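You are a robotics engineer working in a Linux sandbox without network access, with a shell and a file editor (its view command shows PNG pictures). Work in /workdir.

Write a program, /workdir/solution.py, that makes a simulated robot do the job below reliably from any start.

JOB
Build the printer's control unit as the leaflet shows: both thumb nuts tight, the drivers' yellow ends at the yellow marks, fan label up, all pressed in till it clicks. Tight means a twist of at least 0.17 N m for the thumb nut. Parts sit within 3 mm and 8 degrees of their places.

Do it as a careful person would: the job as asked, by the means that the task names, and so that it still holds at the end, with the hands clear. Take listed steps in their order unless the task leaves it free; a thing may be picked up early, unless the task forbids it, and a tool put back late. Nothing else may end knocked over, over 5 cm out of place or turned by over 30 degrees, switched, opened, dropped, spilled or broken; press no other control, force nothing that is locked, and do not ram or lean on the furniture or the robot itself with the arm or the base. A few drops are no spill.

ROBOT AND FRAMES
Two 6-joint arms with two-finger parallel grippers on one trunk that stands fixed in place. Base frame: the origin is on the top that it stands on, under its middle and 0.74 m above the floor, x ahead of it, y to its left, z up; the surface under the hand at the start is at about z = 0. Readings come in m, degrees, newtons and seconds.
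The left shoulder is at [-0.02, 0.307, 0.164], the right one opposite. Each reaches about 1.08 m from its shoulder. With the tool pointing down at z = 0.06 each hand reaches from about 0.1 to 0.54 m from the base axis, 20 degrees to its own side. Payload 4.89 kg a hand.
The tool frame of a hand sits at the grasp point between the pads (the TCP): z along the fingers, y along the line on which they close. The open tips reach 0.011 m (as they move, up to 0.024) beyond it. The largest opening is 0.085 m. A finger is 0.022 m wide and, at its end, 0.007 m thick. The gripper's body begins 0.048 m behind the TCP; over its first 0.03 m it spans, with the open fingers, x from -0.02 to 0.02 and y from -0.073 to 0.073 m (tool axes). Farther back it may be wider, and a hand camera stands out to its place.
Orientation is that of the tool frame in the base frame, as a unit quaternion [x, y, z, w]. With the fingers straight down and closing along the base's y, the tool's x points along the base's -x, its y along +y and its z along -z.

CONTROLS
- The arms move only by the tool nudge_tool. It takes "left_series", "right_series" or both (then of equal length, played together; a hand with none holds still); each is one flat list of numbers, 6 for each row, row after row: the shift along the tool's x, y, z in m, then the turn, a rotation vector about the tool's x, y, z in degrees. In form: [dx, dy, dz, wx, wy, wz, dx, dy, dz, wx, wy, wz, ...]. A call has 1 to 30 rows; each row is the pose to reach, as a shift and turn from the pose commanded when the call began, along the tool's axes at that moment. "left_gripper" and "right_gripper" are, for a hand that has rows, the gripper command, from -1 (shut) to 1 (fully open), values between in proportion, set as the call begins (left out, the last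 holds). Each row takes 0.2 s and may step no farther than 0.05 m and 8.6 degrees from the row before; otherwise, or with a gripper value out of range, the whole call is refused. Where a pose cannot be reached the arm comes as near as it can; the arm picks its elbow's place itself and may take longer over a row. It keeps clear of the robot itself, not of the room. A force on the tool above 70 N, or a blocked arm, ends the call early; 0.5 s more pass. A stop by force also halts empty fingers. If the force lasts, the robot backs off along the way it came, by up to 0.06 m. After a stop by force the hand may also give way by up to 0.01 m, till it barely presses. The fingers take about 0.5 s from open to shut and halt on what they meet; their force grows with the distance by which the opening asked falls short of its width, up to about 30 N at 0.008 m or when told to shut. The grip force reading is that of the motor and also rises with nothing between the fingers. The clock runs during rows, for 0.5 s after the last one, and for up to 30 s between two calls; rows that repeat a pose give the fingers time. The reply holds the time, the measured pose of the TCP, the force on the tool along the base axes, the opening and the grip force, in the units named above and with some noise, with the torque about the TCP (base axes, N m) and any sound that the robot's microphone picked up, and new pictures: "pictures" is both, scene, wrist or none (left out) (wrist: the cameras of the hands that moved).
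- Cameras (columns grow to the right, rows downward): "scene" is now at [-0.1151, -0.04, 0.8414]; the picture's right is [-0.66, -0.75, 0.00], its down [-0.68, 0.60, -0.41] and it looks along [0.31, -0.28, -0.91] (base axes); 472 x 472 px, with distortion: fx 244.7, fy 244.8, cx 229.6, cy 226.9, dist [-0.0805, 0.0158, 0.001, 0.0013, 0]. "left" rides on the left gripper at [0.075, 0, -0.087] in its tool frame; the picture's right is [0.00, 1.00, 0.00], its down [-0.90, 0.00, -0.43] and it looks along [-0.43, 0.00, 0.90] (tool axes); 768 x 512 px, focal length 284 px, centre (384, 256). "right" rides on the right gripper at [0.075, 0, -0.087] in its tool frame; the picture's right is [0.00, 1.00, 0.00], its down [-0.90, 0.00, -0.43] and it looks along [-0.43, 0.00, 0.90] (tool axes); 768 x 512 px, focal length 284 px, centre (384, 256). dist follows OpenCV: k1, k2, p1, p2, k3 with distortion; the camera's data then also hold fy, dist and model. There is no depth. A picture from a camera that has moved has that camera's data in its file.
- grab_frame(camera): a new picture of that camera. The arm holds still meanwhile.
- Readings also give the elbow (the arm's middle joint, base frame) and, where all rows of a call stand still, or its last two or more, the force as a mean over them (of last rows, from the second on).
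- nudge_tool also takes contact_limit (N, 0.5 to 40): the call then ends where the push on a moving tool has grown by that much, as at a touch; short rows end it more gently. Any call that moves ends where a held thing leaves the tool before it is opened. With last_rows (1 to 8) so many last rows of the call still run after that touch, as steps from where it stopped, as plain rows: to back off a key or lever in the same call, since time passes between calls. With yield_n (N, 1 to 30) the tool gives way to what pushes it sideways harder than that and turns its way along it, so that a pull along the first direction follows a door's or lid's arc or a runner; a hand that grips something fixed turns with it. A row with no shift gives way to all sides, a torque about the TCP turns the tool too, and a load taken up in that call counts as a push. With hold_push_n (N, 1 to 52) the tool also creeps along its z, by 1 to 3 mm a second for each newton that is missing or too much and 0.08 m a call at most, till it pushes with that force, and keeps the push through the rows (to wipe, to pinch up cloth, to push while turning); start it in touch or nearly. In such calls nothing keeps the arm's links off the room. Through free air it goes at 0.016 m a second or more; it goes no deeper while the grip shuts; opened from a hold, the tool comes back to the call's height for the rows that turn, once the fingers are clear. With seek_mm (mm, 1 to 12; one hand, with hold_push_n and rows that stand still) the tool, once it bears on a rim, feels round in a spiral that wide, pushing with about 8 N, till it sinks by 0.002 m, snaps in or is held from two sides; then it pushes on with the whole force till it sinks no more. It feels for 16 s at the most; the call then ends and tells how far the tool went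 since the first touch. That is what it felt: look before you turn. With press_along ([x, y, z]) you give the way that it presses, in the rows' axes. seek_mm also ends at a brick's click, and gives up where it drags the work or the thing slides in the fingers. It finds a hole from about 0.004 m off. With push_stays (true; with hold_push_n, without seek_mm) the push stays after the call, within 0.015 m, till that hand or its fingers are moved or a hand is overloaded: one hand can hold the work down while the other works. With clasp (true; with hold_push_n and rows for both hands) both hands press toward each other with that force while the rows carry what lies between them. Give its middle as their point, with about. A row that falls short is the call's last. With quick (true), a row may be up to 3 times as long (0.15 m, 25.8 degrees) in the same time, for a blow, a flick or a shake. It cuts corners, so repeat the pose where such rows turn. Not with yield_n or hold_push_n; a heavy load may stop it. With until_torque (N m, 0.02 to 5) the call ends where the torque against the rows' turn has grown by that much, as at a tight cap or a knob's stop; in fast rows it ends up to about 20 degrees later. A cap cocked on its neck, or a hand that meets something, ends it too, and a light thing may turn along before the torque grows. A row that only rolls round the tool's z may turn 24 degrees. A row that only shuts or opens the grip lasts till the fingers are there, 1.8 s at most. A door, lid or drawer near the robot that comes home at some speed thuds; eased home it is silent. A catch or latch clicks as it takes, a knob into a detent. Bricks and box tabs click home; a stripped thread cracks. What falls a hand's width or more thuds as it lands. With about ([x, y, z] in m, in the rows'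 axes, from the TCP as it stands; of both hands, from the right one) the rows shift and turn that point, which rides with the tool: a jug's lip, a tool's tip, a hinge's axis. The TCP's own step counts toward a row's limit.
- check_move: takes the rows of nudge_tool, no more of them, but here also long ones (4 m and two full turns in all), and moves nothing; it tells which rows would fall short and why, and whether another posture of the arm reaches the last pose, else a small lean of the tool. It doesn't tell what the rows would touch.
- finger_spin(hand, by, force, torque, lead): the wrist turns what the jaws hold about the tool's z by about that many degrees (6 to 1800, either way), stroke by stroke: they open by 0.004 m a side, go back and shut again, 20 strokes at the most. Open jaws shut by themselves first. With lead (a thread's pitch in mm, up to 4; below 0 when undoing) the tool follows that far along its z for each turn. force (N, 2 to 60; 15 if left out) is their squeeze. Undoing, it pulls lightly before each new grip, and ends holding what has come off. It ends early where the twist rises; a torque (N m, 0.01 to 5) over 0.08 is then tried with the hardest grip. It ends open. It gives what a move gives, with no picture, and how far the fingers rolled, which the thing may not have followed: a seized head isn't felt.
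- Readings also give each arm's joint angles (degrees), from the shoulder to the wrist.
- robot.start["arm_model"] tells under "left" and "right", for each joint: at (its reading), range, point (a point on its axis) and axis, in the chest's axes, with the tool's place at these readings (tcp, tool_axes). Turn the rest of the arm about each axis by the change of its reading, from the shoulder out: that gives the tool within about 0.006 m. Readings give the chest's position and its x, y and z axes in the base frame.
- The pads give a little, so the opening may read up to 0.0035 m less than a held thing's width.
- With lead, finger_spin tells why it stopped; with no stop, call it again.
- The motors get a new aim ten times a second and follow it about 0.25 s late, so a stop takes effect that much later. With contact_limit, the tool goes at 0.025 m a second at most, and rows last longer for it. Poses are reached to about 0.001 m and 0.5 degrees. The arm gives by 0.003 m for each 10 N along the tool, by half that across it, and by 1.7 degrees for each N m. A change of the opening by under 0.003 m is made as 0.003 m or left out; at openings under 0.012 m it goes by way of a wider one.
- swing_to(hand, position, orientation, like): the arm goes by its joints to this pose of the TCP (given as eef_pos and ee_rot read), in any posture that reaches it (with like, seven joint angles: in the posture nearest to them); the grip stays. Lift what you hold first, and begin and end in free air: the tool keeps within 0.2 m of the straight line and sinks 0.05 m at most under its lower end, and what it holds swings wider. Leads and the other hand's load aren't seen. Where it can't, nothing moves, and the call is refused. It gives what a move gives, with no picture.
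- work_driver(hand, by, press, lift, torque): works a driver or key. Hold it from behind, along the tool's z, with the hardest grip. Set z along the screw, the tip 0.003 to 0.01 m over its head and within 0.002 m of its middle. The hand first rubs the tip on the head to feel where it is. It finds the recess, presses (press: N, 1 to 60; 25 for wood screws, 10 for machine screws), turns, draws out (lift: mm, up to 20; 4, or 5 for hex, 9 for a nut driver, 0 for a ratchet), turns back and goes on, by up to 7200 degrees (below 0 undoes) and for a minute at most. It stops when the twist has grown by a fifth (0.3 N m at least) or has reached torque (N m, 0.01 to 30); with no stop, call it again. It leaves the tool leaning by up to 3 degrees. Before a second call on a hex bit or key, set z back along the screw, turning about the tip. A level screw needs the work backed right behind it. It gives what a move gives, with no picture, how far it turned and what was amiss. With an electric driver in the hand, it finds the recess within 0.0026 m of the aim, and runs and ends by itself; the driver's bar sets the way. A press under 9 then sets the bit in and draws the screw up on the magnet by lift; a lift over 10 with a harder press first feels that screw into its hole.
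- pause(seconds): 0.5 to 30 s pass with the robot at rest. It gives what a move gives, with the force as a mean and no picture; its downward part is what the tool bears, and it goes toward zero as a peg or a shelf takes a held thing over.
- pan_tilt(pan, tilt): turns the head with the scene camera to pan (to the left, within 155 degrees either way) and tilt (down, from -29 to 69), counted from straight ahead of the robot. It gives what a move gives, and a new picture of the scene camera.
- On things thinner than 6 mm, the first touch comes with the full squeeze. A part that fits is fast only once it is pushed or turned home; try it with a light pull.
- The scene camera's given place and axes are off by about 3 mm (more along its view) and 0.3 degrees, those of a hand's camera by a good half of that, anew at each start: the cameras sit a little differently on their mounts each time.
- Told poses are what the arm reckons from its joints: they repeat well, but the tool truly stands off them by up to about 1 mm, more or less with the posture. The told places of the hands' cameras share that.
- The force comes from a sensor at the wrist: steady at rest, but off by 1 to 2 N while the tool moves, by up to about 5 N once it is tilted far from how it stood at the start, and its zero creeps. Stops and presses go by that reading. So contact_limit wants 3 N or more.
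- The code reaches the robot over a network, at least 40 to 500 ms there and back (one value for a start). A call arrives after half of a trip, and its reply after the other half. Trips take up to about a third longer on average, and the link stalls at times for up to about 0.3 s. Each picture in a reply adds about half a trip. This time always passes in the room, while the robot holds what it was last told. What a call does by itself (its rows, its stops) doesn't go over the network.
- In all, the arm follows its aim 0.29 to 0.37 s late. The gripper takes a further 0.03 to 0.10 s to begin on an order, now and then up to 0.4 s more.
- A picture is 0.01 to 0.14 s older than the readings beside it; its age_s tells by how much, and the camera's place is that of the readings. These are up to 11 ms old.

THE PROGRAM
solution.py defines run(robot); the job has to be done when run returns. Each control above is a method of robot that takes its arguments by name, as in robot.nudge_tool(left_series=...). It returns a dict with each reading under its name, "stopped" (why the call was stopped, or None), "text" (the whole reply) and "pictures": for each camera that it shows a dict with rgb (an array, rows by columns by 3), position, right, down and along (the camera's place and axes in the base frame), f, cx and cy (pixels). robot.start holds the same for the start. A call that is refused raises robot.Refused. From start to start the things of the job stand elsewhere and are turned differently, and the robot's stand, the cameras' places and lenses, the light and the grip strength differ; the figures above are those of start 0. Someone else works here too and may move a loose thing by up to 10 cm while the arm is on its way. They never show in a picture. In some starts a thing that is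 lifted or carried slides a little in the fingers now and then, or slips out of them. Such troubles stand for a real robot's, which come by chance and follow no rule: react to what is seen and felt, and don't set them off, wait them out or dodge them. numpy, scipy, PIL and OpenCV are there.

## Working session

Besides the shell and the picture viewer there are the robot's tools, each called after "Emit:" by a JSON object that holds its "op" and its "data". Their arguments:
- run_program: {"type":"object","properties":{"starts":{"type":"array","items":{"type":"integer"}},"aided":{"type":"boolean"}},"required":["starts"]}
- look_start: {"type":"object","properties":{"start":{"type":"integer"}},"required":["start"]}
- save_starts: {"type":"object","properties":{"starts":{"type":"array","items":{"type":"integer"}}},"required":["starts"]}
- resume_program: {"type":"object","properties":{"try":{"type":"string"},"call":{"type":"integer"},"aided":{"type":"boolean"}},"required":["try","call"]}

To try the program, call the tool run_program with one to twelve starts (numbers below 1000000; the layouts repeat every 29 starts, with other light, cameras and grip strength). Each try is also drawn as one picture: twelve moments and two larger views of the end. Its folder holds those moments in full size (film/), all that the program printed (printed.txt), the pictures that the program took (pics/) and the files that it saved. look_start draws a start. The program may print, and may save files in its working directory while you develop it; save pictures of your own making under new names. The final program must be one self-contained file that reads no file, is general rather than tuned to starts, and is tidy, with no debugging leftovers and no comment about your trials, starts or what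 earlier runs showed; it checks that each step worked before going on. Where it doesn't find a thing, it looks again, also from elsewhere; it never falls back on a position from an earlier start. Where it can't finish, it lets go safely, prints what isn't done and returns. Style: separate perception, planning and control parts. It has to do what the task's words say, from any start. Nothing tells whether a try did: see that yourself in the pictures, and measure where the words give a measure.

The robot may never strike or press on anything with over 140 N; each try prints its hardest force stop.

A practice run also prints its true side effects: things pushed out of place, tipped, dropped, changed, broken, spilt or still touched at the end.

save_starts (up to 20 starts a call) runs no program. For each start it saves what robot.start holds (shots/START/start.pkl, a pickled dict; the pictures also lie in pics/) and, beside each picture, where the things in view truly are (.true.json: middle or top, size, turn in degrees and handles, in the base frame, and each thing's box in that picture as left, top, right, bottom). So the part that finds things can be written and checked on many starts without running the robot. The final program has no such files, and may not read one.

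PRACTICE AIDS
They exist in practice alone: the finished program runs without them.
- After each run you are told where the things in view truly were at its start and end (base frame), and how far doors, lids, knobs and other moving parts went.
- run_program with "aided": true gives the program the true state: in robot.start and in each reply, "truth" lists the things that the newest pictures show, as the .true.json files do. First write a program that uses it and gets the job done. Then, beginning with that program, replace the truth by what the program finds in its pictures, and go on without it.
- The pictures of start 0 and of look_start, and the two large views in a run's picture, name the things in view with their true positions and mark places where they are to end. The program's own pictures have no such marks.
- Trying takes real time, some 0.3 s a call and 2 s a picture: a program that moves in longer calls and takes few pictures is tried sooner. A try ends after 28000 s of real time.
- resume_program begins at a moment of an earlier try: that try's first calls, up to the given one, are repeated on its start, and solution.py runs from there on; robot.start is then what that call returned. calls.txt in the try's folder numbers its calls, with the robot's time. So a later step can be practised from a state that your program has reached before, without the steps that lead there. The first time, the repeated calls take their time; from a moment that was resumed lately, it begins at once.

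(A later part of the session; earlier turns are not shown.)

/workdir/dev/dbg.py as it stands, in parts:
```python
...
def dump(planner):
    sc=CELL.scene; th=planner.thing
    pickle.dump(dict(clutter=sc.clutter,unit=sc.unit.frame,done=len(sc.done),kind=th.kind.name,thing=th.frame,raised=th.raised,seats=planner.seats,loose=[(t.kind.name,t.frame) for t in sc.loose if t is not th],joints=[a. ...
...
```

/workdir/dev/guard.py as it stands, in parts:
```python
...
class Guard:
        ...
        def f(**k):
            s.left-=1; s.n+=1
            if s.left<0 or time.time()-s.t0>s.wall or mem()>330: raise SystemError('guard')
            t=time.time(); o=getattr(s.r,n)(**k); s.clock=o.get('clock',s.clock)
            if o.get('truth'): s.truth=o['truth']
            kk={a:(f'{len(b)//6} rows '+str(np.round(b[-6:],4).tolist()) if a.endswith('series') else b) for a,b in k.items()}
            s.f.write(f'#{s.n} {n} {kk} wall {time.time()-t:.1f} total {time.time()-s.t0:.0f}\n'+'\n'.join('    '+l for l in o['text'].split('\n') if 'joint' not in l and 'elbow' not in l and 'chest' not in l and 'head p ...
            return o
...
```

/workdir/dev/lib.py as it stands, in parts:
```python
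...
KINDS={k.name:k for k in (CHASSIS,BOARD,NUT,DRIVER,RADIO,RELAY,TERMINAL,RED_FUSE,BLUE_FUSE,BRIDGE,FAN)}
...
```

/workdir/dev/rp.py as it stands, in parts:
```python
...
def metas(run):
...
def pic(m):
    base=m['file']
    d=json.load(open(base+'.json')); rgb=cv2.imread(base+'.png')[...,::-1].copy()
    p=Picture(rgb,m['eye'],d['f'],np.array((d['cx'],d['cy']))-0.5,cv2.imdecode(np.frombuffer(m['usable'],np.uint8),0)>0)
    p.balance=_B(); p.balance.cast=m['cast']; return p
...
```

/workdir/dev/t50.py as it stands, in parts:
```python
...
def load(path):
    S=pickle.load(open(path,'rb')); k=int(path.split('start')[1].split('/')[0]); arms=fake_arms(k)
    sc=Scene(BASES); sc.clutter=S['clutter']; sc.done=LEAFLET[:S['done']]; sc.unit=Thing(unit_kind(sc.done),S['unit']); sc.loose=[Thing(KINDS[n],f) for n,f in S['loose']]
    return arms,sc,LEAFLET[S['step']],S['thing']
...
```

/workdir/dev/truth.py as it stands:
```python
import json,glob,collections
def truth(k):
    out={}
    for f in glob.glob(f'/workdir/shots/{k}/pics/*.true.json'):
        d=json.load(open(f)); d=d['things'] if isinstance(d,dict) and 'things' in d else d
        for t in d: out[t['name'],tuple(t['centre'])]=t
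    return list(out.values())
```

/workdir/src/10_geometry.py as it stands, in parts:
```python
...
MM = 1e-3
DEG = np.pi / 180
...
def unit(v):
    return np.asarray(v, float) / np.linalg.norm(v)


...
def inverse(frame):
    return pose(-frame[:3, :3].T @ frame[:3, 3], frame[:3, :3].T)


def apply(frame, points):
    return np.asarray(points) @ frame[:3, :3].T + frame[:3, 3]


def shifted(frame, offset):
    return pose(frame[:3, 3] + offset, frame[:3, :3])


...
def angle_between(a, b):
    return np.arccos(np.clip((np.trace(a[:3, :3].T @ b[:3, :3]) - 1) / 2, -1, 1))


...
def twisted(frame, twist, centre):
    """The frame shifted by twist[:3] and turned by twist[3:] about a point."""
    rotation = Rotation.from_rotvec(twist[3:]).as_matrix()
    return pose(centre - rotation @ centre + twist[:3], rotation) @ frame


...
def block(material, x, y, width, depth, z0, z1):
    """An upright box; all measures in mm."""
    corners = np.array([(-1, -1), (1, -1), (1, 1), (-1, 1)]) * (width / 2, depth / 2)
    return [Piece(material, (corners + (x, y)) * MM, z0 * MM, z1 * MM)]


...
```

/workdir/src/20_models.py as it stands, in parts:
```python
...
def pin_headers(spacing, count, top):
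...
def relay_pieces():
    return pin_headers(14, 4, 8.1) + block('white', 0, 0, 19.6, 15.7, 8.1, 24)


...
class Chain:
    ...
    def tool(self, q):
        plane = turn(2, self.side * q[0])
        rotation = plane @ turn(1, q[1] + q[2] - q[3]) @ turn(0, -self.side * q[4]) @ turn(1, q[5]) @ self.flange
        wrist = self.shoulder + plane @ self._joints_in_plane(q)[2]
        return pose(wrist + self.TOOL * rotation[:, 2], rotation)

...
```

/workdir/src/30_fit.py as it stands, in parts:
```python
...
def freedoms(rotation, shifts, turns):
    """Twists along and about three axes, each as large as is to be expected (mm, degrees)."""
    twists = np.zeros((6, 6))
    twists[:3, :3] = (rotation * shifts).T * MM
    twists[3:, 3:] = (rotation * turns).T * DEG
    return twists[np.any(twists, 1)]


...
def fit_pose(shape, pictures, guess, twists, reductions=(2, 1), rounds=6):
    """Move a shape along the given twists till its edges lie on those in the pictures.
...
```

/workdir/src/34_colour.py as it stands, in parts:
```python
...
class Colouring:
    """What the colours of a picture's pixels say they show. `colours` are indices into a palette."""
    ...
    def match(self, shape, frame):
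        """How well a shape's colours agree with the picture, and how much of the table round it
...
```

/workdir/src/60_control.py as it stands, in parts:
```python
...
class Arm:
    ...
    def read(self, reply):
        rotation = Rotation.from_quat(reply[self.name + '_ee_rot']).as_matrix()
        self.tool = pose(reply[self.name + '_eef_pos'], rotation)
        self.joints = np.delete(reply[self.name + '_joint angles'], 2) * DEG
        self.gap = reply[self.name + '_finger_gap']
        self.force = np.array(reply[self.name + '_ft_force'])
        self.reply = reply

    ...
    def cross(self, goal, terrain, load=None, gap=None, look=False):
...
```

```bash
cd /workdir; cat dev/dbg.py dev/x11.py dev/guard.py dev/build.sh dev/lg.sh; cat dev/rp.py
```

```text
# development wrappers: tiles of fits and a log of what was decided
TILES=[]
def _u8(x): return (np.clip(x,0,1)*255).astype(np.uint8)
def tile(p,shape,frame,size=200,text='',margin=1.4):
    l,t,r,b=p.window(shape,frame,2,clip=False); h=min(int(max(r-l,b-t)*margin/2)+2,384); cu,cv=np.clip(((l+r)//2,(t+b)//2),0,(768,512))
    w=(cu-h,cv-h,cu+h,cv+h); f=max(1,int(np.ceil(size/(2*h))))
    M=np.array([[f,0,-w[0]*f+(f-1)/2],[0,f,-w[1]*f+(f-1)/2]],float)
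    im=cv2.warpAffine(cv2.LUT(p.rgb,_u8((np.arange(256)/255)**0.7)),M,(2*h*f,2*h*f),flags=cv2.INTER_CUBIC)
    sh,_=p.draw(shape,frame,w,f); e=(sh!=np.roll(sh,1,0))|(sh!=np.roll(sh,1,1))
    im[e]=(im[e]*0.5+np.array([255,0,255])*0.5).astype(np.uint8)
    im=cv2.resize(im,(size,size),interpolation=cv2.INTER_AREA)
    cv2.putText(im,text,(2,11),0,0.38,(255,255,0),1); return im
def keep(name,im):
    TILES.append(1); cv2.imwrite(f'T{G.n:04d}_{len(TILES):03d}_{name}.jpg',im[...,::-1],[cv2.IMWRITE_JPEG_QUALITY,93])
def rel(a,b):
    d=inverse(a)@b; return f'{np.round(d[:3,3]*1e3,1)} {np.round(Rotation.from_matrix(d[:3,:3]).as_rotvec(degrees=True),1)}'
def note(*a): log(f'[{G.n} {G.clock:.0f}s]',*a)

def meta(tag,picture,**k):
    with open('meta.pkl','ab') as f: pickle.dump(dict(tag=tag,n=G.n,eye=picture.eye,usable=cv2.imencode('.png',np.uint8(picture.usable))[1].tobytes(),cast=picture.balance.cast,truth=G.truth,**k),f)
def wrap_method(cls,name):
    def deco(f):
        old=getattr(cls,name); setattr(cls,name,lambda self,*a,**k: f(old,self,*a,**k))
    return deco
def near_truth(c,r=0.012):
    T=[t for t in (G.truth or []) if np.linalg.norm(np.array(t['centre'][:2])-c[:2])<r]
    return [(t['name'],np.round((np.array(t['centre'])-c)*1e3,1).tolist(),t.get('tilt')) for t in T]
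@wrap_method(Arm,'picture')
def _(old,self):
    p=old(self); meta('pic',p,hand=self.name,tool=self.tool,gap=self.gap); return p
@wrap_method(Thing,'relocate')
def _(old,self,colourings,reach,trust):
    before=self.frame; s=old(self,colourings,reach,trust); kind=self.kind
    t=f'{kind.name[:6]} L{s.likeness:.2f} A{s.agreement:.2f} B{s.bareness:.2f}'; c=apply(s.frame,kind.shape.centre)
    note('see' if trust else 'examine',t,'OK' if s.is_convincing else 'NO',np.round(c,4),np.round(s.frame[2,:3],2),rel(before,kind.nearest_twin(s.frame,before)),near_truth(c))
    meta('see',colourings[-1].picture,kind=kind.name,before=before,frame=s.frame,raised=self.raised,views=len(colourings))
    keep('see',tile(colourings[-1].picture,kind.shape,s.frame,200,f'{G.n} '+t)); return s
_fih=fit_in_hand
def fit_in_hand(kind,colouring,tool,guess,up):
    picture=colouring.picture; f=_fih(kind,colouring,tool,guess,up); g=guess if f is None else f; l=Overlay(picture,kind.marks,tool@g).likeness()
    note('inhand',kind.name,'NONE' if f is None else '',round(l,2),rel(np.eye(4),pose(g[:3,3]-guess[:3,3],g[:3,:3]@guess[:3,:3].T)))
    meta('hand',picture,kind=kind.name,tool=tool,expected=guess,up=up,frame=f)
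    keep('hand',tile(picture,kind.shape,tool@g,200,f'{G.n} {l:.2f}')); return f
@wrap_method(Thing,'refit')
def _(old,self,picture,offset):
    before=self.frame; t=time.time(); ok=old(self,picture,offset); l=Overlay(picture,self.kind.marks,self.frame).likeness(); B=offset
    note('refit',self.kind.name,ok,round(l,2),rel(before@B,self.frame@B),'z',round(self.frame[2,3]*1e3,1),f'{time.time()-t:.1f}s')
    meta('refit',picture,kind=self.kind.name,before=before,frame=self.frame,done=len(CELL.scene.done),steps=[ALL.index(s) for s in CELL.scene.done],offset=offset)
    keep('unit',tile(picture,self.kind.marks,self.frame,500,f'{G.n} {l:.2f}',1.0)); return ok
def dump(planner):
    sc=CELL.scene; th=planner.thing
    pickle.dump(dict(clutter=sc.clutter,unit=sc.unit.frame,done=len(sc.done),kind=th.kind.name,thing=th.frame,raised=th.raised,seats=planner.seats,loose=[(t.kind.name,t.frame) for t in sc.loose if t is not th],joints=[a.joints for a in CELL.arms]),open(f'state{G.n}.pkl','wb'))
@wrap_method(TransferPlanner,'next_transfer')
def _(old,self,shunned=()):
    t=time.time(); tr=old(self,shunned)
    if tr is None: note('NOPLAN',self.kind.name,self.thing.centre,f'{time.time()-t:.1f}s'); dump(self)
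    else: note('plan',self.kind.name,tr.arm.name,'final' if tr.final else 'table','ROUGH'*tr.grasp.rough,'lean',round(lean_of(self.thing.frame@tr.grasp.frame)/DEG),round(lean_of(tr.target@tr.grasp.frame)/DEG),'w',round(tr.grasp.width*1e3,1),'area',round(tr.grasp.area*1e6),tr.target[:2,3],f'{time.time()-t:.1f}s')
    return tr
@wrap_method(Cell,'pick')
def _(old,self,planner,transfer):
    ok=old(self,planner,transfer); note('picked' if ok else 'REPLAN',transfer.arm.gap); return ok
@wrap_method(Cell,'survey')
def _(old,self):
    global CELL
    CELL=self; t=time.time(); old(self); note('survey',self.scene.unit.frame[:3,3],round(yaw_of(self.scene.unit.frame)/DEG),[t.kind.name for t in self.scene.loose],f'{time.time()-t:.0f}s')
@wrap_method(Cell,'let_go')
def _(old,self,room):
    h=self.hold; note('let_go',h.kind.name,'foot z',round(apply(h.arm.tool@h.frame,h.kind.shape.vertices)[:,2].min()*1e3,1),'F',h.arm.force); old(self,room)
@wrap_method(Cell,'bear_on')
def _(old,self,step):
    arm,tool=old(self,step); note('bear',step.kind.name,arm.name,None if tool is None else round((arm.tool[2,3]-tool[2,3])*1e3,1),'gap',arm.gap); return arm,tool
@wrap_method(Hold,'feed')
def _(old,self,seat,short):
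    self.seat=seat; n=G.n; ok=old(self,seat,short); note('feed',self.kind.name,ok,'short',round(short*1e3,1),'calls',G.n-n,rel(seat,self.arm.tool@self.frame),'tool',np.round(inverse(self.arm.tool)[:3,:3]@((self.arm.tool@self.frame)[:3,3]-seat[:3,3])*(1e3,1e3,0),1)); return ok
@wrap_method(Hold,'feel_round')
def _(old,self):
    rim=self.arm.tool; n=G.n; h=self.height_over(self.seat); ok=old(self); a=rim[:3,1]; d=self.arm.tool[:3,3]-rim[:3,3]
    note('feel',self.kind.name,ok,'rim',round(h*1e3,1),'probes',G.n-n,'moved',np.round(np.array([d@np.cross(UP,a),d@a,d[2]])*1e3,1),'F',self.arm.force); return ok
@wrap_method(Hold,'is_walled')
def _(old,self):
    h=self.height_over(self.seat); ok=old(self); note('walled',ok,round(h*1e3,1)); return ok
@wrap_method(Arm,'press')
def _(old,self,forces):
    z=self.tool; n=G.n; old(self,forces); note('press',forces,'calls',G.n-n-1,'click',self.clicked,'moved',np.round((self.tool-z)[:3,3]*1e3,1),'gap',self.gap)
@wrap_method(Arm,'spin')
def _(old,self,*a):
    z=self.tool; n=G.n; ok=old(self,*a); note('spin',ok,'calls',G.n-n,'moved',np.round((self.tool-z)[:3,3]*1e3,1),self.reply['stopped']); return ok
@wrap_method(Task,'carry_out')
def _(old,self):
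    note('=====',self.kind.name,f'wall {time.time()-G.t0:.0f} cpu {time.process_time():.0f} mem {mem()}'); ok=old(self); note('result',ok); return ok
_T=Trouble.__init__
def _ti(self,*a): _T(self,*a); note('TROUBLE',*a,[f.name for f in traceback.extract_stack()[-7:-1] if f.name not in('_','<lambda>')])
Trouble.__init__=_ti
def guard(robot,calls,wall):
    global G
    G=Guard(robot,calls,wall); return G
_run=run
SEEN=set()
@wrap_method(Task,'secure')
def _(old,self):
    if self.is_fast and self.kind not in SEEN and self.kind not in (BOARD,NUT,DRIVER):
        SEEN.add(self.kind); arm,tool=self.cell.bear_on(self.step); arm.clicked=False
        if tool is not None: arm.press([36])
        arm.line(shifted(arm.aim,UP*0.02))
    return old(self)
@wrap_method(Task,'carry_out')
def _(old,self):
    if not old(self):
        print('FAILED',self.kind.name)
        try: self.cell.free_hands()
        except Trouble: pass
    return True
Task.ATTEMPTS=2
ALL=list(LEAFLET)
def run(robot):
    global LEAFLET
    cv2.setNumThreads(1)
    LEAFLET=[ALL[i] for i in (0,8,9,10,13,14,15,16)]
    try: _run(guard(robot,700,1700))
    except SystemError: print('guard')
    except Exception: log(traceback.format_exc()); print(traceback.format_exc()[-300:])


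import time, pickle, sys, traceback
class Guard:
    def __init__(s,r,calls,wall):
        s.r=r; s.left=calls; s.t0=time.time(); s.wall=wall; s.start=r.start; s.Refused=r.Refused; s.n=0; s.truth=r.start.get('truth'); s.clock=0
        s.f=open('calls.log','w')
    def __getattr__(s,n):
        def f(**k):
            s.left-=1; s.n+=1
            if s.left<0 or time.time()-s.t0>s.wall or mem()>330: raise SystemError('guard')
            t=time.time(); o=getattr(s.r,n)(**k); s.clock=o.get('clock',s.clock)
            if o.get('truth'): s.truth=o['truth']
            kk={a:(f'{len(b)//6} rows '+str(np.round(b[-6:],4).tolist()) if a.endswith('series') else b) for a,b in k.items()}
            s.f.write(f'#{s.n} {n} {kk} wall {time.time()-t:.1f} total {time.time()-s.t0:.0f}\n'+'\n'.join('    '+l for l in o['text'].split('\n') if 'joint' not in l and 'elbow' not in l and 'chest' not in l and 'head pan' not in l)+'\n'); s.f.flush()
            return o
        return f
LOG=open('log.txt','w')
def log(*a):
    print(*a,file=LOG); LOG.flush()
np.set_printoptions(precision=4,suppress=True,linewidth=170)
def pack(p): return ((p.rgb*255+.5).astype(np.uint8),p.eye,p.focal,p.centre,p.usable)
#!/bin/bash
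# usage: build.sh [dev script]
cd /workdir
if [ -z "$1" ]; then cat src/*.py > solution.py; else cat src/*.py dev/guard.py dev/dbg.py "$1" > solution.py; fi
python -c "import ast;ast.parse(open('/workdir/solution.py').read())"; wc -l solution.py
#!/bin/bash
grep -v '^  File\|^    \|^Traceback\|^<run_path\|^$\|\] unit True\|\] rose [a-z]* joints allow[^|]*$' /workdir/runs/$1/log.txt | sed 's/stopped in row \([0-9]*\) ([a-z]* hand): the force on the tool changed.*/TOUCH/; s/[a-z]* joints allow a turn about the tool.s z of: \[[^]]*\] *|* *//; s/  */ /g; s/\[ /[/g; s/ \]/]/g' | cut -c1-${2:-200}
# replay of the pictures of a run
exec(open('/workdir/dev/lib.py').read())
KINDS['fuse stand']=STAND
def metas(run):
    out=[]
    with open(f'/workdir/runs/{run}/meta.pkl','rb') as f:
        while True:
            try: out.append(pickle.load(f))
            except EOFError: break
    hand={m['n']:m['hand'] for m in out if m['tag']=='pic'}; pm={m['n']:m for m in out if m['tag']=='pic'}
    files=sorted((f[:-5] for f in glob.glob(f'/workdir/runs/{run}/pics/*.json') if not f.split('/')[-1].startswith('000')),key=lambda f:int(f.split('/')[-1].split('_')[0])); base={}; i=0
    for m in out:
        if m['tag']=='pic' and m['n'] not in base:
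            j=i
            while j<len(files) and np.linalg.norm(np.array(json.load(open(files[j]+'.json'))['position'])-m['eye'][:3,3])>0.009: j+=1
            if j<len(files): base[m['n']]=files[j]; i=j+1
    for m in out: m['run']=run; m['hand']=hand.get(m['n']); m['file']=base.get(m['n'])
    out=[m for m in out if m['file']]
    if int(run[:3])<=18:
        mount={}
        for h in ('left','right'):
            m=next(m for m in out if m['tag']=='pic' and m['hand']==h); p=pic(m); mount[h]=HandCamera(p,m['tool'],m['gap']).mount
        for m in out: m['eye']=pm[m['n']]['tool']@mount[m['hand']]; m['gap']=pm[m['n']]['gap']
    else:
        for m in out: m['gap']=pm[m['n']]['gap']
    return out
class _B: pass
def pic(m):
    base=m['file']
    d=json.load(open(base+'.json')); rgb=cv2.imread(base+'.png')[...,::-1].copy()
    p=Picture(rgb,m['eye'],d['f'],np.array((d['cx'],d['cy']))-0.5,cv2.imdecode(np.frombuffer(m['usable'],np.uint8),0)>0)
    p.balance=_B(); p.balance.cast=m['cast']; return p
def sheet(ims,n,name='a'):
    ims=list(ims)
    while len(ims)%n: ims.append(np.zeros_like(ims[0]))
    cv2.imwrite(f'/workdir/v/{name}.png',np.vstack([np.hstack(ims[i:i+n]) for i in range(0,len(ims),n)])[...,::-1])
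def rel(a,b):
    d=inverse(a)@b; return f'{np.round(d[:3,3]*1e3,1)} {np.round(Rotation.from_matrix(d[:3,:3]).as_rotvec(degrees=True),1)}'
RUNS=lambda n: sorted(os.path.basename(r) for r in glob.glob(f'/workdir/runs/{n}_start*'))
```

```bash
cd /workdir; time python dev/t93.py 019
```

```text
145 37 board  0.69 0.46 [-0.1  0.3 -0.1] [ 0.  0. -0.] ERR [-0.4  0.9  1.8] 0.3
145 38 board  0.71 0.46 [-0.1  0.2 -0.1] [ 0.  0. -0.] ERR [-0.1  0.6  1.9] 0.3
145 249 relay  0.47 0.41 [3.5 0.3 3.2] [-0.  12.9 -0. ] ERR [ 1.2 -0.1  3.9] 11.8
145 318 relay  0.61 0.02 [0.  0.1 1. ] [0.  3.6 0. ] ERR [-1.   0.3  1.9] 2.4
145 351 relay NONE 0.12 0.56 [0. 0. 0.] [0. 0. 0.] ERR [ 0.7 -0.7 -0.1] -0.9
145 416 relay  0.61 -0.01 [-0.7  0.1  0.8] [-0.   1.8 -0. ] ERR [-0.8  0.8  1.2] 2.0
146 423 red fuse  0.89 0.21 [ 2.5 -0.1  2.2] [-0.  10.8 -0. ] ERR [ 1.5 -0.3  1.2] 11.0
146 573 fan bridge  0.47 0.91 [ 0.   0.  -0.2] [ 0. -0.  0.] ERR [-0.4  0.4  2. ] 0.2
146 609 fan  0.59 0.29 [-0.1 -0.   0.2] [-0. -0. -0.] ERR [ -1.1  -0.1 -53.7] 0.3
146 610 fan  0.65 0.28 [-0.1 -0.   0.2] [-0. -0. -0.] ERR [ -1.3   0.1 -48.1] 0.3
148 59 radio  0.55 0.52 [-3.   1.7  8.3] [-0.  -8.3 -0. ] ERR [ 1.4  4.4 -1.8] -75.8
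148 60 radio  0.58 0.46 [-2.   1.5  8.6] [ 0.  -3.3 -0. ] ERR [ 0.1  4.7 -1.9] -79.1
148 71 radio NONE 0.25 0.05 [0. 0. 0.] [0. 0. 0.] ERR [  1.2   3.9 -10.1] -80.8
148 131 relay NONE 0.06 0.57 [0. 0. 0.] [0. 0. 0.] ERR [ 0.4  0.1 -0.1] -0.8
148 201 relay NONE -0.0 0.06 [0. 0. 0.] [0. 0. 0.] ERR [ 0.1 -0.   3.4] 0.1
148 244 terminal block  0.67 0.4 [0.5 0.3 0.3] [0.  2.8 0. ] ERR [ 0.3 -0.1 -0.4] 2.1
148 358 blue fuse  0.84 0.12 [ 1.9 -0.2  1.1] [-0. 10.  0.] ERR [ 1.5 -0.4 -0.4] 9.9
148 428 fan bridge  0.46 0.9 [ 0.   0.2 -0.1] [-0. -0. -0.] ERR [  0.3   0.2 -59.5] 0.3
148 453 fan  0.59 0.3 [-0.   0.3  0.1] [-0.  0.  0.] ERR [ -0.5   0.2 -64.9] 0.5
148 454 fan  0.62 0.32 [-0.1  0.3  0.1] [-0. -0. -0.] ERR [ -0.6   0.5 -48.1] 0.3
150 296 relay  0.42 0.33 [-1.1 -0.5  0.7] [0.  0.4 0. ] ERR [-1.1 -0.4  1.3] 0.2
150 323 relay NONE 0.24 0.61 [0. 0. 0.] [0. 0. 0.] ERR [-0.6 -0.4  0.4] 0.2
150 490 blue fuse  0.67 0.19 [4.1 0.1 2.9] [ 0.  14.5  0. ] ERR [ 1.7 -0.3  2.5] 14.6
150 543 fan bridge  0.65 0.88 [-0.6 -0.3  0.4] [-0. -0.  0.] ERR [ 114.3 -101.2   10.3] -96.7
150 556 fan bridge  0.45 0.9 [-0.2  0.2 -0.2] [-0. -0.  0.] ERR [  0.3   0.6 -58.3] 0.1
150 557 fan bridge  0.45 0.92 [-0.2  0.2 -0.2] [ 0. -0. -0.] ERR [ -0.2  -0.5 -26.4] 0.1
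150 591 fan  0.64 0.38 [-0.3  0.1  0.3] [ 0. -0.  0.] ERR [ -0.3   1.3 -52.6] 0.0
150 592 fan  0.69 0.4 [-0.3  0.1  0.3] [ 0. -0. -0.] ERR [ -0.1   0.3 -46.8] 0.0
151 257 relay NONE 0.31 0.57 [0. 0. 0.] [0. 0. 0.] ERR [-0.3 -0.2  0.3] -0.8
152 20 board  0.59 0.45 [-0.2  2.6  0.4] [ 0. -0.  0.] ERR [-0.1  0.   0.2] 0.3
152 21 board  0.57 0.44 [-0.2  2.6  0.5] [ 0. -0. -0.] ERR [-0.8  0.2  0.1] 0.3
152 262 relay NONE 0.15 0.61 [0. 0. 0.] [0. 0. 0.] ERR [-0.7  0.1  0.3] 0.4
152 354 relay NONE -0.2 0.6 [0. 0. 0.] [0. 0. 0.] ERR [-0.8 -0.4 -0.1] 0.2
152 433 terminal block  0.59 0.85 [-0.2  0.1 -1.9] [-0.   8.2 -0. ] ERR [-1.1  0.3  0.6] 8.1
152 541 blue fuse  0.66 0.33 [2.5 0.1 2. ] [-0.  10.6 -0. ] ERR [1.2 0.2 2. ] 9.3
152 574 blue fuse  0.68 0.09 [-4.4  0.5 -4.7] [ -0.  -19.7  -0. ] ERR [-2.4  0.5 -1.8] 18.5
152 608 blue fuse NONE 0.28 0.04 [0. 0. 0.] [0. 0. 0.] ERR [ 0.5  0.1 -0.5] -0.6
152 624 fan bridge  0.64 0.87 [-0.4 -0.1  0.3] [-0.  0.  0.] ERR [  38.9 -129.1  -77.1] -96.8
152 635 fan bridge  0.46 0.9 [-0.1 -0.  -0.2] [-0. -0. -0.] ERR [  1.1   0.9 -59.6] 0.2
152 671 fan  0.6 0.34 [-0.2  0.   0.1] [-0. -0. -0.] ERR [  1.3   1.5 -64.5] 0.2
152 672 fan  0.63 0.35 [-0.2  0.   0.1] [0. 0. 0.] ERR [ -0.1   0.  -58.5] 0.2
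226 [-0.36  0.1   0.3   0.14  0.71] [0.48 0.33 0.49 0.26 0.71]
board 12 [[0.58, 0.67], [0.42, 0.49]]
radio 48 [[0.56, 0.76], [0.08, 0.29]]
relay 49 [[0.02, 0.65], [-0.19, 0.47]]
terminal block 21 [[0.55, 0.73], [0.12, 0.41]]
red fuse 33 [[0.62, 0.83], [-0.42, 0.01]]
blue fuse 33 [[0.62, 0.79], [-0.11, 0.05]]
fan bridge 18 [[0.44, 0.46], [0.74, 0.9]]
fan 12 [[0.59, 0.64], [0.29, 0.35]]
real	2m14.663s
user	2m31.477s
sys	0m1.636s
```

View /workdir/v/a.png

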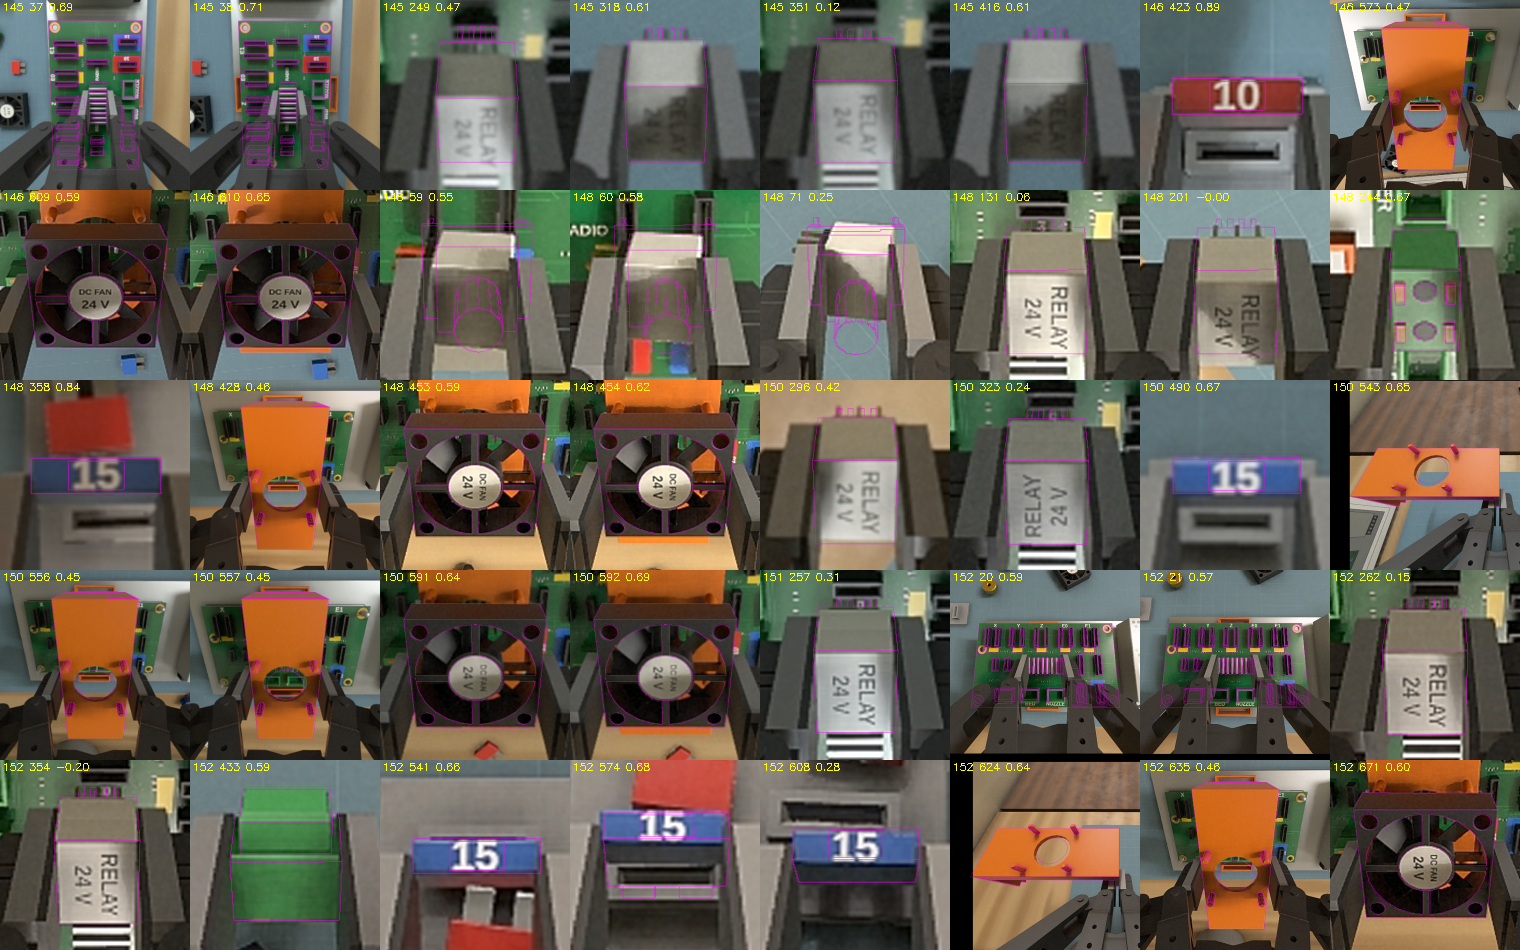

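```bash
cd /workdir; python - <<'E'
import re
s=open('src/20_models.py').read()
s=s.replace("""    return pin_headers(14, 4, 8.1) + block('white', 0, 0, 19.6, 15.7, 8.1, 24)
""","""    return (pin_headers(14, 4, 8.1) + block('white', 0, 0, 19.6, 15.7, 8.1, 24)
            + block('white lettering', 0, 0, 15, 9.5, 24, 24.05))
""")
open('src/20_models.py','w').write(s)
E
cat dev/lib.py | head -30; grep -n "lettered" src/*.py; sed -n 1,174p src/34_colour.py
```

```text
import sys,json,glob,time,pickle,os
sys.path.insert(0,'/workdir/dev')
import vw
from truth import truth
for _f in sorted(glob.glob('/workdir/src/*.py')): exec(compile(open(_f).read(),_f,'exec'))
np.set_printoptions(precision=3,suppress=True,linewidth=170)
def start(k): return pickle.load(open(f'/workdir/shots/{k}/start.pkl','rb'))
def unpack(t): return Picture(t[0],t[1],t[2],t[3],t[4])
def data(path):
    D=[(tag,h,unpack(p),S,e) for tag,h,p,S,e in pickle.load(open(path,'rb'))]; B={'left':WhiteBalance(),'right':WhiteBalance()}
    for d in D: d[2].usable=d[2].usable&~d[2].behind(d[3]); d[2].balance=B[d[1]]; B[d[1]].learn(d[2])
    return D
def u8(x): return (np.clip(x,0,1)*255).astype(np.uint8)
CHASSIS=unit_kind([])
KINDS={k.name:k for k in (CHASSIS,BOARD,NUT,DRIVER,RADIO,RELAY,TERMINAL,RED_FUSE,BLUE_FUSE,BRIDGE,FAN)}
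def tile(p,shape,frame,size=150,text='',margin=1.25,edges=True):
    l,t,r,b=p.window(shape,frame,2,clip=False); h=int(max(r-l,b-t)*margin/2)+2; cu,cv=(l+r)//2,(t+b)//2
    w=(cu-h,cv-h,cu+h,cv+h); f=max(1,int(np.ceil(size/(2*h))))
    M=np.array([[f,0,-w[0]*f+(f-1)/2],[0,f,-w[1]*f+(f-1)/2]],float)
    im=cv2.warpAffine(u8((p.rgb/255.)**0.8),M,(2*h*f,2*h*f),flags=cv2.INTER_CUBIC)
    if edges:
        sh,_=p.draw(shape,frame,w,f); e=(sh!=np.roll(sh,1,0))|(sh!=np.roll(sh,1,1))
        im[e]=(im[e]*0.45+np.array([255,0,255])*0.55).astype(np.uint8)
    im=cv2.resize(im,(size,size),interpolation=cv2.INTER_AREA)
    cv2.putText(im,text,(2,10),0,0.35,(255,255,0),1); return im
def survey_data(k):
    D=[d for d in data(sorted(glob.glob(f'/workdir/runs/0[01][8923]_start{k}/data.pkl'))[-1]) if d[0]=='survey']; T={}
    for t in truth(k)+[t for d in D if isinstance(d[4],list) for t in d[4]]: T[t['name'],tuple(t['centre'])]=t
    return [d[2] for d in D],list(T.values())
TRUE_NAME={'board':'control board','thumb nut':'thumb nut','driver':'stepper driver','radio':'radio module','relay':'relay','terminal block':'terminal block','red fuse':'blade fuse','blue fuse':'blade fuse','fan bridge':'fan bridge','fan':'board fan'}
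src/10_geometry.py:136:        self.lettered = np.uint8([False] + ['lettering' in material for material, _ in shades])
src/30_fit.py:151:        lettering = cv2.dilate(shape.lettered[self.shades], disc(2)) > 0


# =============================================================================
# Perception: colours, and searching for parts by them
# =============================================================================

class Colour(namedtuple('Colour', 'red blue light saturation hue shading')):
    """Two opponent chromas, the log of the lightness, and three spreads."""

    def density(self, tones):
        axis = unit((self.red, self.blue)).tolist()
        red, blue, light = tones[..., 0] - self.red, tones[..., 1] - self.blue, tones[..., 2] - self.light
        squares = (((red * axis[0] + blue * axis[1]) / self.saturation) ** 2
                   + ((blue * axis[0] - red * axis[1]) / self.hue) ** 2 + (light / self.shading) ** 2)
        return np.exp(-np.minimum(squares, 80) / 2) / ((2 * np.pi) ** 1.5 * self.saturation * self.hue * self.shading)


MAT = Colour(-0.25, 0.11, -0.95, 0.025, 0.02, 0.2)
TABLE_COLOURS = (MAT, Colour(-0.22, 0.08, -1.3, 0.03, 0.025, 0.25), Colour(-0.17, 0.04, -1.65, 0.04, 0.03, 0.35),
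                 Colour(0.25, -0.155, -0.52, 0.05, 0.02, 0.1), Colour(0.35, -0.22, -0.82, 0.04, 0.02, 0.17),
                 Colour(0.39, -0.245, -1.3, 0.045, 0.02, 0.3), Colour(0.28, -0.105, -1.12, 0.055, 0.016, 0.25))
MATERIAL_COLOURS = {
    'black': Colour(0.01, -0.01, -2.2, 0.12, 0.1, 0.65), 'white': Colour(0.01, -0.01, -0.45, 0.06, 0.045, 0.35),
    'steel': Colour(0.01, -0.01, -0.95, 0.07, 0.05, 0.5), 'brass': Colour(0.39, -0.37, -1.25, 0.24, 0.05, 0.45),
    'yellow': Colour(0.53, -0.6, -0.9, 0.25, 0.05, 0.35), 'copper': Colour(0.29, -0.25, -1.25, 0.25, 0.13, 0.5),
    'orange': Colour(0.9, -0.29, -1.25, 0.3, 0.06, 0.4), 'red': Colour(1.3, -0.07, -1.35, 0.3, 0.05, 0.35),
    'green': Colour(-0.35, -0.43, -1.4, 0.15, 0.06, 0.55), 'pcb': Colour(-0.37, -0.42, -1.8, 0.24, 0.1, 0.45),
    'blue': Colour(-0.66, 0.57, -1.25, 0.18, 0.05, 0.4), 'navy': Colour(-0.6, 0.52, -1.15, 0.25, 0.07, 0.6),
    'purple': Colour(-0.07, 0.41, -1.15, 0.15, 0.08, 0.45)}
ANY_COLOUR = 0.1


def tones_of(rgb):
    red, green, blue = np.moveaxis(rgb * np.float32((1, 1, 1.07)) / 255, -1, 0)
    light = (red + green + blue) / 3 + 0.03
    return np.stack([0.87 * (red - (green + blue) / 2) / light, 0.75 * (blue - green) / light, np.log(light)], -1)


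def table_density(tones):
    return sum(colour.density(tones) for colour in TABLE_COLOURS) / len(TABLE_COLOURS)


class WhiteBalance:
    """The colour cast of a camera, taken from the picture that has shown most of the mat."""

    def __init__(self):
        self.cast, self.support = np.zeros(3, np.float32), 50

    def learn(self, picture):
        offsets = (tones_of(picture.rgb[::6, ::6])[picture.usable[::6, ::6]] - MAT[:3]) * (1, 1, 0)
        cast = np.zeros(3)
        for radius in (0.11, 0.08, 0.05, 0.04, 0.03):
            near = np.linalg.norm(offsets - cast, axis=1) < radius
            cast = offsets[near].sum(0) / max(near.sum(), 1)
        if near.sum() > self.support:
            self.cast, self.support = np.float32(cast), near.sum()


class Colouring:
    """What the colours of a picture's pixels say they show. `colours` are indices into a palette."""

    def __init__(self, picture):
        codes = (blur(picture.rgb, 0.5) // 2) @ np.int32((1 << 14, 1 << 7, 1))
        palette, colours = np.unique(np.where(picture.usable, codes, -1), return_inverse=True)
        self.picture, self.colours, self.known = picture, np.int32(colours).reshape(codes.shape), {}
        self.is_real = palette >= 0
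        self.tones = tones_of(np.float32(palette[:, None] >> (14, 7, 0) & 127) * 2 + 0.5) - picture.balance.cast
        sample = self.tones[self.colours[picture.usable][::37]]
        exposures = np.linspace(-0.5, 0.5, 11)
        fits = [np.log(table_density(sample - UP * exposure) + ANY_COLOUR).sum() - 50 * abs(exposure)
                for exposure in exposures]
        self.tones[:, 2] -= exposures[np.argmax(fits)]
        self.table = table_density(self.tones) * self.is_real
        self.anything = (0.2 * self.table + ANY_COLOUR
                         + sum(colour.density(self.tones) for colour in MATERIAL_COLOURS.values()) / 16)

    def evidence(self, material):
        """The log odds of each colour for a material against all else; for the table they are at most 0."""
        if material not in self.known:
            if material in MATERIAL_COLOURS:
                odds = np.log((MATERIAL_COLOURS[material].density(self.tones) + ANY_COLOUR / 4) / self.anything)
                odds = np.clip(odds, np.where(self.table > 4 * ANY_COLOUR, -2.5, -1.2), 2)
            else:
                odds = np.clip(np.log((self.table + 1e-9) / self.anything), -1.8, 0)
            self.known[material] = np.float32(odds * self.is_real)
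        return self.known[material]

    def bare(self):
        """The pixels that surely show bare table."""
        bare = np.uint8(self.table > 4 * ANY_COLOUR)[self.colours]
        bare = cv2.morphologyEx(cv2.medianBlur(bare, 3), cv2.MORPH_OPEN, disc(3))
        return cv2.erode(cv2.dilate(bare, disc(2)), disc(3)) > 0

    def scores(self, shape, frame, shifts):
        """The evidence for a shape with bare table round it, in square metres, at each shift."""
        picture, centre = self.picture, apply(frame, shape.centre)
        window = picture.window(shape, frame, 5)
        if min(window[2] - window[0], window[3] - window[1]) < 8:
            return np.zeros(len(shifts))
        shades, _ = picture.draw(shape, frame, window)
        near = cv2.dilate(shades, disc(4)) > 0
        stride = int(np.sqrt(near.sum() / 450)) + 1
        rows, columns = np.nonzero(near[::stride, ::stride])
        shades = shades[rows * stride, columns * stride]
        moves = np.round(picture.project(centre + shifts) - picture.project(centre)).astype(int)
        columns = np.clip(columns[:, None] * stride + window[0] + moves[:, 0], 0, picture.size[0] - 1)
        rows = np.clip(rows[:, None] * stride + window[1] + moves[:, 1], 0, picture.size[1] - 1)
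        colours, materials = self.colours.take(rows * picture.size[0] + columns), shape.materials[shades]
        total = sum(self.evidence(material).take(colours[materials == material]).sum(0)
                    for material in set(shape.materials))
        return total * (stride * apply(inverse(picture.eye), centre)[2] / picture.focal) ** 2

    def match(self, shape, frame):
        """How well a shape's colours agree with the picture, and how much of the table round it
        is bare; both up to 1."""
        picture = self.picture
        rim = int(9 * MM * picture.focal / distance(picture.eye, frame)) + 3
        left, top, right, bottom = window = picture.window(shape, frame, rim)
        if min(right - left, bottom - top) < 8:
            return 0.0, 0.0
        cut = np.s_[top:bottom, left:right]
        shades, usable, colours = picture.draw(shape, frame, window)[0], picture.usable[cut], self.colours[cut]
        values = [self.evidence(material)[colours[(shape.materials == material)[shades] & usable]]
                  for material in set(shape.materials) & set(MATERIAL_COLOURS)]
        weight = sum(np.sqrt(len(value)) for value in values)
        agreement = sum(value.sum() / np.sqrt(max(len(value), 1)) for value in values) / (2 * weight + 10)
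        around = (cv2.dilate(shades, disc(rim)) > 0) & (cv2.dilate(shades, disc(2)) == 0) & usable
        shown = min(1.3 * np.sum(usable & (shades > 0)) / (np.sum(shades > 0) + 1), 1)
        return shown * agreement, shown * np.sum(self.table[colours[around]] > ANY_COLOUR) / (around.sum() + 1)


class Sighting(namedtuple('Sighting', 'kind frame likeness agreement bareness')):
    @property
    def worth(self):
        unusual = self.frame[2, 2] < (0.9 if self.kind.is_squat else -0.5)
        return self.likeness + self.agreement + self.bareness - 0.2 * unusual

    @property
    def is_convincing(self):
        return self.likeness > (0.4 if self.kind.is_large else 0.55) and self.agreement > 0 and self.worth > 1.6


def likely_poses(kind, colourings, place, reach, count):
    """The resting poses near a place (x, y, z) for which the colours speak most."""
    steps = np.linspace(-reach, reach, 2 * int(min(reach / (1.7 * MM), 8)) + 1)
    shifts = np.array([(x, y, 0) for x in steps for y in steps])
    found = []
    for rest in kind.rests:
        period = 2 * np.pi / (len(kind.twins) if rest[2, 2] > 0.99 else 1)
        options = []
        for yaw in np.arange(0, period - 1e-6, (10 if kind.is_large else 20) * DEG):
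            frame = flat_pose(*place, yaw) @ rest
            frame[:2, 3] += place[:2] - apply(frame, kind.shape.centre)[:2]
            scores = sum(colouring.scores(kind.shape, frame, shifts) for colouring in colourings)
            options.append((scores.max(), shifted(frame, shifts[np.argmax(scores)])))
        found += [option for i, option in enumerate(options)
                  if option[0] >= max(options[i - 1][0], options[(i + 1) % len(options)][0])]
    found.sort(key=lambda option: (not (kind.is_squat and option[1][2, 2] > 0.99), -option[0]))
    return [frame for _, frame in found[:count]]


def sight(kind, colourings, guess):
    """Fit a part from a guess, and judge the result by its edges and its colours."""
    pictures = [colouring.picture for colouring in colourings]
    size = max(kind.shape.radius * p.focal / distance(p.eye, guess) for p in pictures)
    twists = ON_SUPPORT if kind.is_large else ON_TABLE
    frame, likeness = fit_pose(kind.marks, pictures, guess, twists, [f for f in (4, 2) if size > 11 * f] + [1])
    return Sighting(kind, frame, likeness, *np.mean([c.match(kind.shape, frame) for c in colourings], 0))


def search(kind, colourings, place, reach, count=4):
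    """The best sighting of a part near a place."""
    sightings = [sight(kind, colourings, frame) for frame in likely_poses(kind, colourings, place, reach, count)]
    return max(sightings, key=lambda sighting: sighting.worth)
```

```bash
cd /workdir; cat > dev/t103.py <<'E'
# candidates of in-hand fits, with the real and with a displaced expectation
exec(open('/workdir/dev/rp.py').read())
cv2.setNumThreads(1); out=[]; rng=np.random.default_rng(0)
def cands(kind,col,tool,expected,up):
    picture,centre=col.picture,apply(expected,kind.shape.centre)
    def fitted(guess,turns):
        twists=freedoms(tool[:3,:3],(1.5,0.5,1.5),(0,turns,0))
        frame,l=fit_pose(kind.marks,[picture],tool@guess,twists,(2,1))
        return l,col.match(kind.shape,frame)[0],inverse(tool)@frame
    F=[fitted(expected,0)]+[fitted(shifted(expected,-up*d*MM),0) for d in (3,6,9)]
    frame=max(F,key=lambda f:f[0]+0.6*f[1])[2]
    T=[fitted(twisted(frame,np.array([0,0,0,0,t*DEG,0]),centre),5) for t in (0,12,-12)]
    return F,T
for r in sum((RUNS(x) for x in sys.argv[1].split(',')),[]):
    last=None; cnt={}
    for m in metas(r):
        if m['tag']!='hand': continue
        k=KINDS[m['kind']]; e=m['expected']
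        if last is not None and last['kind']==m['kind'] and np.allclose(last['up'],m['up']): e=last['e']
        m['e']=e; last=m
        if k.is_large and cnt.get(k.name,0)>1: continue
        cnt[k.name]=cnt.get(k.name,0)+1
        col=Colouring(pic(m)); c=apply(m['tool']@e,k.shape.centre)
        T=sorted(m['truth'],key=lambda t:np.linalg.norm(np.array(t['centre'])-c))[0]
        e2=twisted(e,np.array([*(m['up']*rng.uniform(3,7)*MM),0,rng.uniform(-4,4)*DEG,0]),apply(e,k.shape.centre))
        out.append(dict(run=r,n=m['n'],kind=k.name,tool=m['tool'],up=m['up'],e=e,e2=e2,eye=m['eye'],T=T,a=cands(k,col,m['tool'],e,m['up']),b=cands(k,col,m['tool'],e2,m['up'])))
pickle.dump(out,open(f'/workdir/dev/c103_{sys.argv[1]}.pkl','wb'))
E
time (python dev/t103.py 019 & python dev/t103.py 017,018; wait)
```

```text
Traceback (most recent call last):
  File "/workdir/dev/t103.py", line 16, in <module>
    for m in metas(r):
             ~~~~~^^^
  File "<string>", line 6, in metas
FileNotFoundError: [Errno 2] No such file or directory: '/workdir/runs/017_start4/meta.pkl'

real	4m51.709s
user	5m49.168s
sys	0m1.250s
```

```bash
cd /workdir; ls runs/01[5-9]*/meta.pkl; (python dev/t103.py 018 > /tmp/o.txt 2>&1 &) ; cat > dev/t104.py <<'E'
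exec(open('/workdir/dev/rp.py').read())
D=sum((pickle.load(open(f,'rb')) for f in glob.glob('/workdir/dev/c103_*.pkl')),[])
W=lambda f:f[0]+0.6*f[1]
def img_shift(d,f,e):
    k=KINDS[d['kind']]; c=apply(e,k.shape.centre); ray=unit(c-(inverse(d['tool'])@d['eye'])[:3,3]); return np.linalg.norm(np.cross(apply(f,k.shape.centre)-c,ray))*1e3
for kind in sorted({d['kind'] for d in D}):
    R=[]
    for d in D:
        if d['kind']!=kind: continue
        row=[]
        for key,e in (('a',d['e']),('b',d['e2'])):
            F,T=d[key]; f0=F[0]; fs=max(F,key=W); ft=max(T,key=W)
            row+=[f0[0],img_shift(d,f0[2],d['e']),W(fs)-W(f0),img_shift(d,fs[2],d['e']),W(ft)-W(fs),angle_between(ft[2],d['e'])/DEG]
        R.append(row)
        if row[1]>1.2 or (row[2]>0.03 and row[3]>1.2) or (row[4]>0.08 and row[5]>3): print('   ',d['run'],d['n'],np.round(row[:6],2))
    R=np.array(R); print(kind,len(R)); print(np.percentile(R,(5,50,90),axis=0).round(2))
E
python dev/t104.py
```

```text
runs/015_start116/meta.pkl
runs/015_start117/meta.pkl
runs/015_start118/meta.pkl
runs/015_start119/meta.pkl
runs/015_start121/meta.pkl
runs/015_start122/meta.pkl
runs/015_start123/meta.pkl
runs/015_start125/meta.pkl
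runs/018_start120/meta.pkl
runs/018_start129/meta.pkl
runs/018_start130/meta.pkl
runs/018_start131/meta.pkl
runs/018_start132/meta.pkl
runs/018_start133/meta.pkl
runs/018_start134/meta.pkl
runs/018_start136/meta.pkl
runs/018_start137/meta.pkl
runs/018_start138/meta.pkl
runs/019_start145/meta.pkl
runs/019_start146/meta.pkl
runs/019_start148/meta.pkl
runs/019_start150/meta.pkl
runs/019_start151/meta.pkl
runs/019_start152/meta.pkl
    019_start145 615 [0.87 0.68 0.   0.68 0.13 8.57]
    019_start146 511 [ 0.68  0.08  0.    0.08  0.19 17.34]
    019_start148 358 [ 0.49  1.27  0.    1.27  0.12 19.83]
    019_start150 490 [ 0.24  0.28  0.13  2.37  0.4  12.61]
    019_start150 491 [0.76 0.24 0.   0.24 0.11 8.59]
    019_start151 459 [0.74 0.58 0.   0.58 0.11 9.22]
    019_start151 460 [0.77 0.65 0.   0.65 0.14 9.05]
    019_start152 608 [0.37 0.17 0.   0.17 0.28 7.08]
blue fuse 33
[[ 0.45  0.08  0.    0.07 -0.11  0.36  0.31  0.27  0.07  0.08 -0.08  0.45]
 [ 0.79  0.42  0.    0.42  0.01  2.85  0.57  5.    0.51  0.4   0.04  4.06]
 [ 0.88  0.69  0.    0.82  0.16 11.98  0.76  5.58  0.74  0.81  0.16 12.63]]
    019_start152 20 [0.6  2.7  0.   2.7  0.   0.14]
    019_start152 21 [0.58 2.73 0.   2.73 0.   0.03]
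board 12
[[ 0.59  0.15  0.    0.15 -0.01  0.03  0.38  0.28  0.    0.19  0.    0.05]
 [ 0.67  0.4   0.    0.4   0.    0.14  0.56  1.24  0.11  0.6   0.03  0.16]
 [ 0.7   2.49  0.    2.49  0.    0.48  0.63  1.93  0.22  2.62  0.09  0.45]]
fan 12
[[ 0.6   0.04  0.    0.04 -0.01  0.12  0.36  0.05  0.    0.06  0.    0.18]
 [ 0.65  0.11  0.    0.12 -0.    0.4   0.59  0.19  0.02  0.15  0.03  0.45]
 [ 0.72  0.3   0.01  0.29 -0.    0.55  0.64  0.33  0.04  0.31  0.13  0.7 ]]
fan bridge 12
[[ 0.45  0.09  0.    0.08 -0.    0.03  0.09  0.21  0.    0.1   0.01  0.  ]
 [ 0.54  0.26  0.    0.27  0.    0.13  0.36  1.61  0.14  0.31  0.1   0.13]
 [ 0.69  0.44  0.    0.44  0.01  0.29  0.46  5.19  0.59  0.86  0.15  0.33]]
    019_start148 59 [0.38 0.53 0.25 4.27 0.09 6.74]
    019_start148 60 [0.2  0.09 0.48 4.31 0.06 5.23]
radio 48
[[ 0.45  0.04  0.    0.05 -0.02  0.11  0.18  0.13  0.    0.08 -0.01  0.07]
 [ 0.77  0.25  0.01  0.25 -0.    0.98  0.34  0.85  0.16  0.3   0.    1.63]
 [ 0.87  0.49  0.03  0.49  0.01  2.75  0.86  4.58  0.76  0.63  0.05  5.47]]
    019_start146 423 [0.5  0.39 0.   0.39 0.5  8.89]
    019_start146 452 [ 0.76  1.64  0.    1.64 -0.19 13.  ]
    019_start146 453 [0.7  0.19 0.   0.19 0.13 9.32]
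    019_start146 454 [0.91 0.37 0.   0.37 0.1  8.93]
    019_start151 375 [0.78 0.76 0.   0.76 0.19 9.29]
    019_start152 480 [0.68 0.35 0.   0.35 0.19 9.53]
red fuse 33
[[ 0.64  0.09  0.    0.09 -0.14  0.11  0.26  0.33  0.    0.15 -0.01  0.2 ]
 [ 0.83  0.42  0.    0.42  0.01  2.5   0.57  5.23  0.47  0.46  0.07  1.74]
 [ 0.91  0.75  0.    0.75  0.12  9.5   0.81  6.26  0.75  0.8   0.16 10.24]]
    019_start145 249 [0.31 0.73 0.   0.73 0.24 3.98]
    019_start148 201 [ 0.21  1.49  0.    1.49  0.38 14.19]
    019_start150 323 [0.05 1.07 0.14 7.83 0.09 7.05]
    019_start152 354 [ 0.13  0.98  0.08  3.56  0.06 19.3 ]
relay 49
[[ 0.16  0.15  0.    0.09 -0.06  0.63  0.05  0.23  0.    0.13 -0.09  0.26]
 [ 0.84  0.56  0.02  0.52  0.    2.11  0.72  0.75  0.07  0.47  0.01  2.16]
 [ 0.91  0.96  0.11  0.95  0.07 13.9   0.9   2.5   0.59  1.28  0.09  9.05]]
    019_start152 433 [0.43 0.28 0.   0.28 0.19 8.71]
terminal block 21
[[ 0.53  0.03  0.    0.02 -0.12  0.29  0.34  0.09  0.02  0.04 -0.    0.05]
 [ 0.75  0.29  0.01  0.3  -0.    1.68  0.68  0.2   0.07  0.17  0.04  1.13]
 [ 0.84  0.48  0.07  0.53  0.06  8.71  0.8   2.15  0.43  0.79  0.09  6.08]]
```

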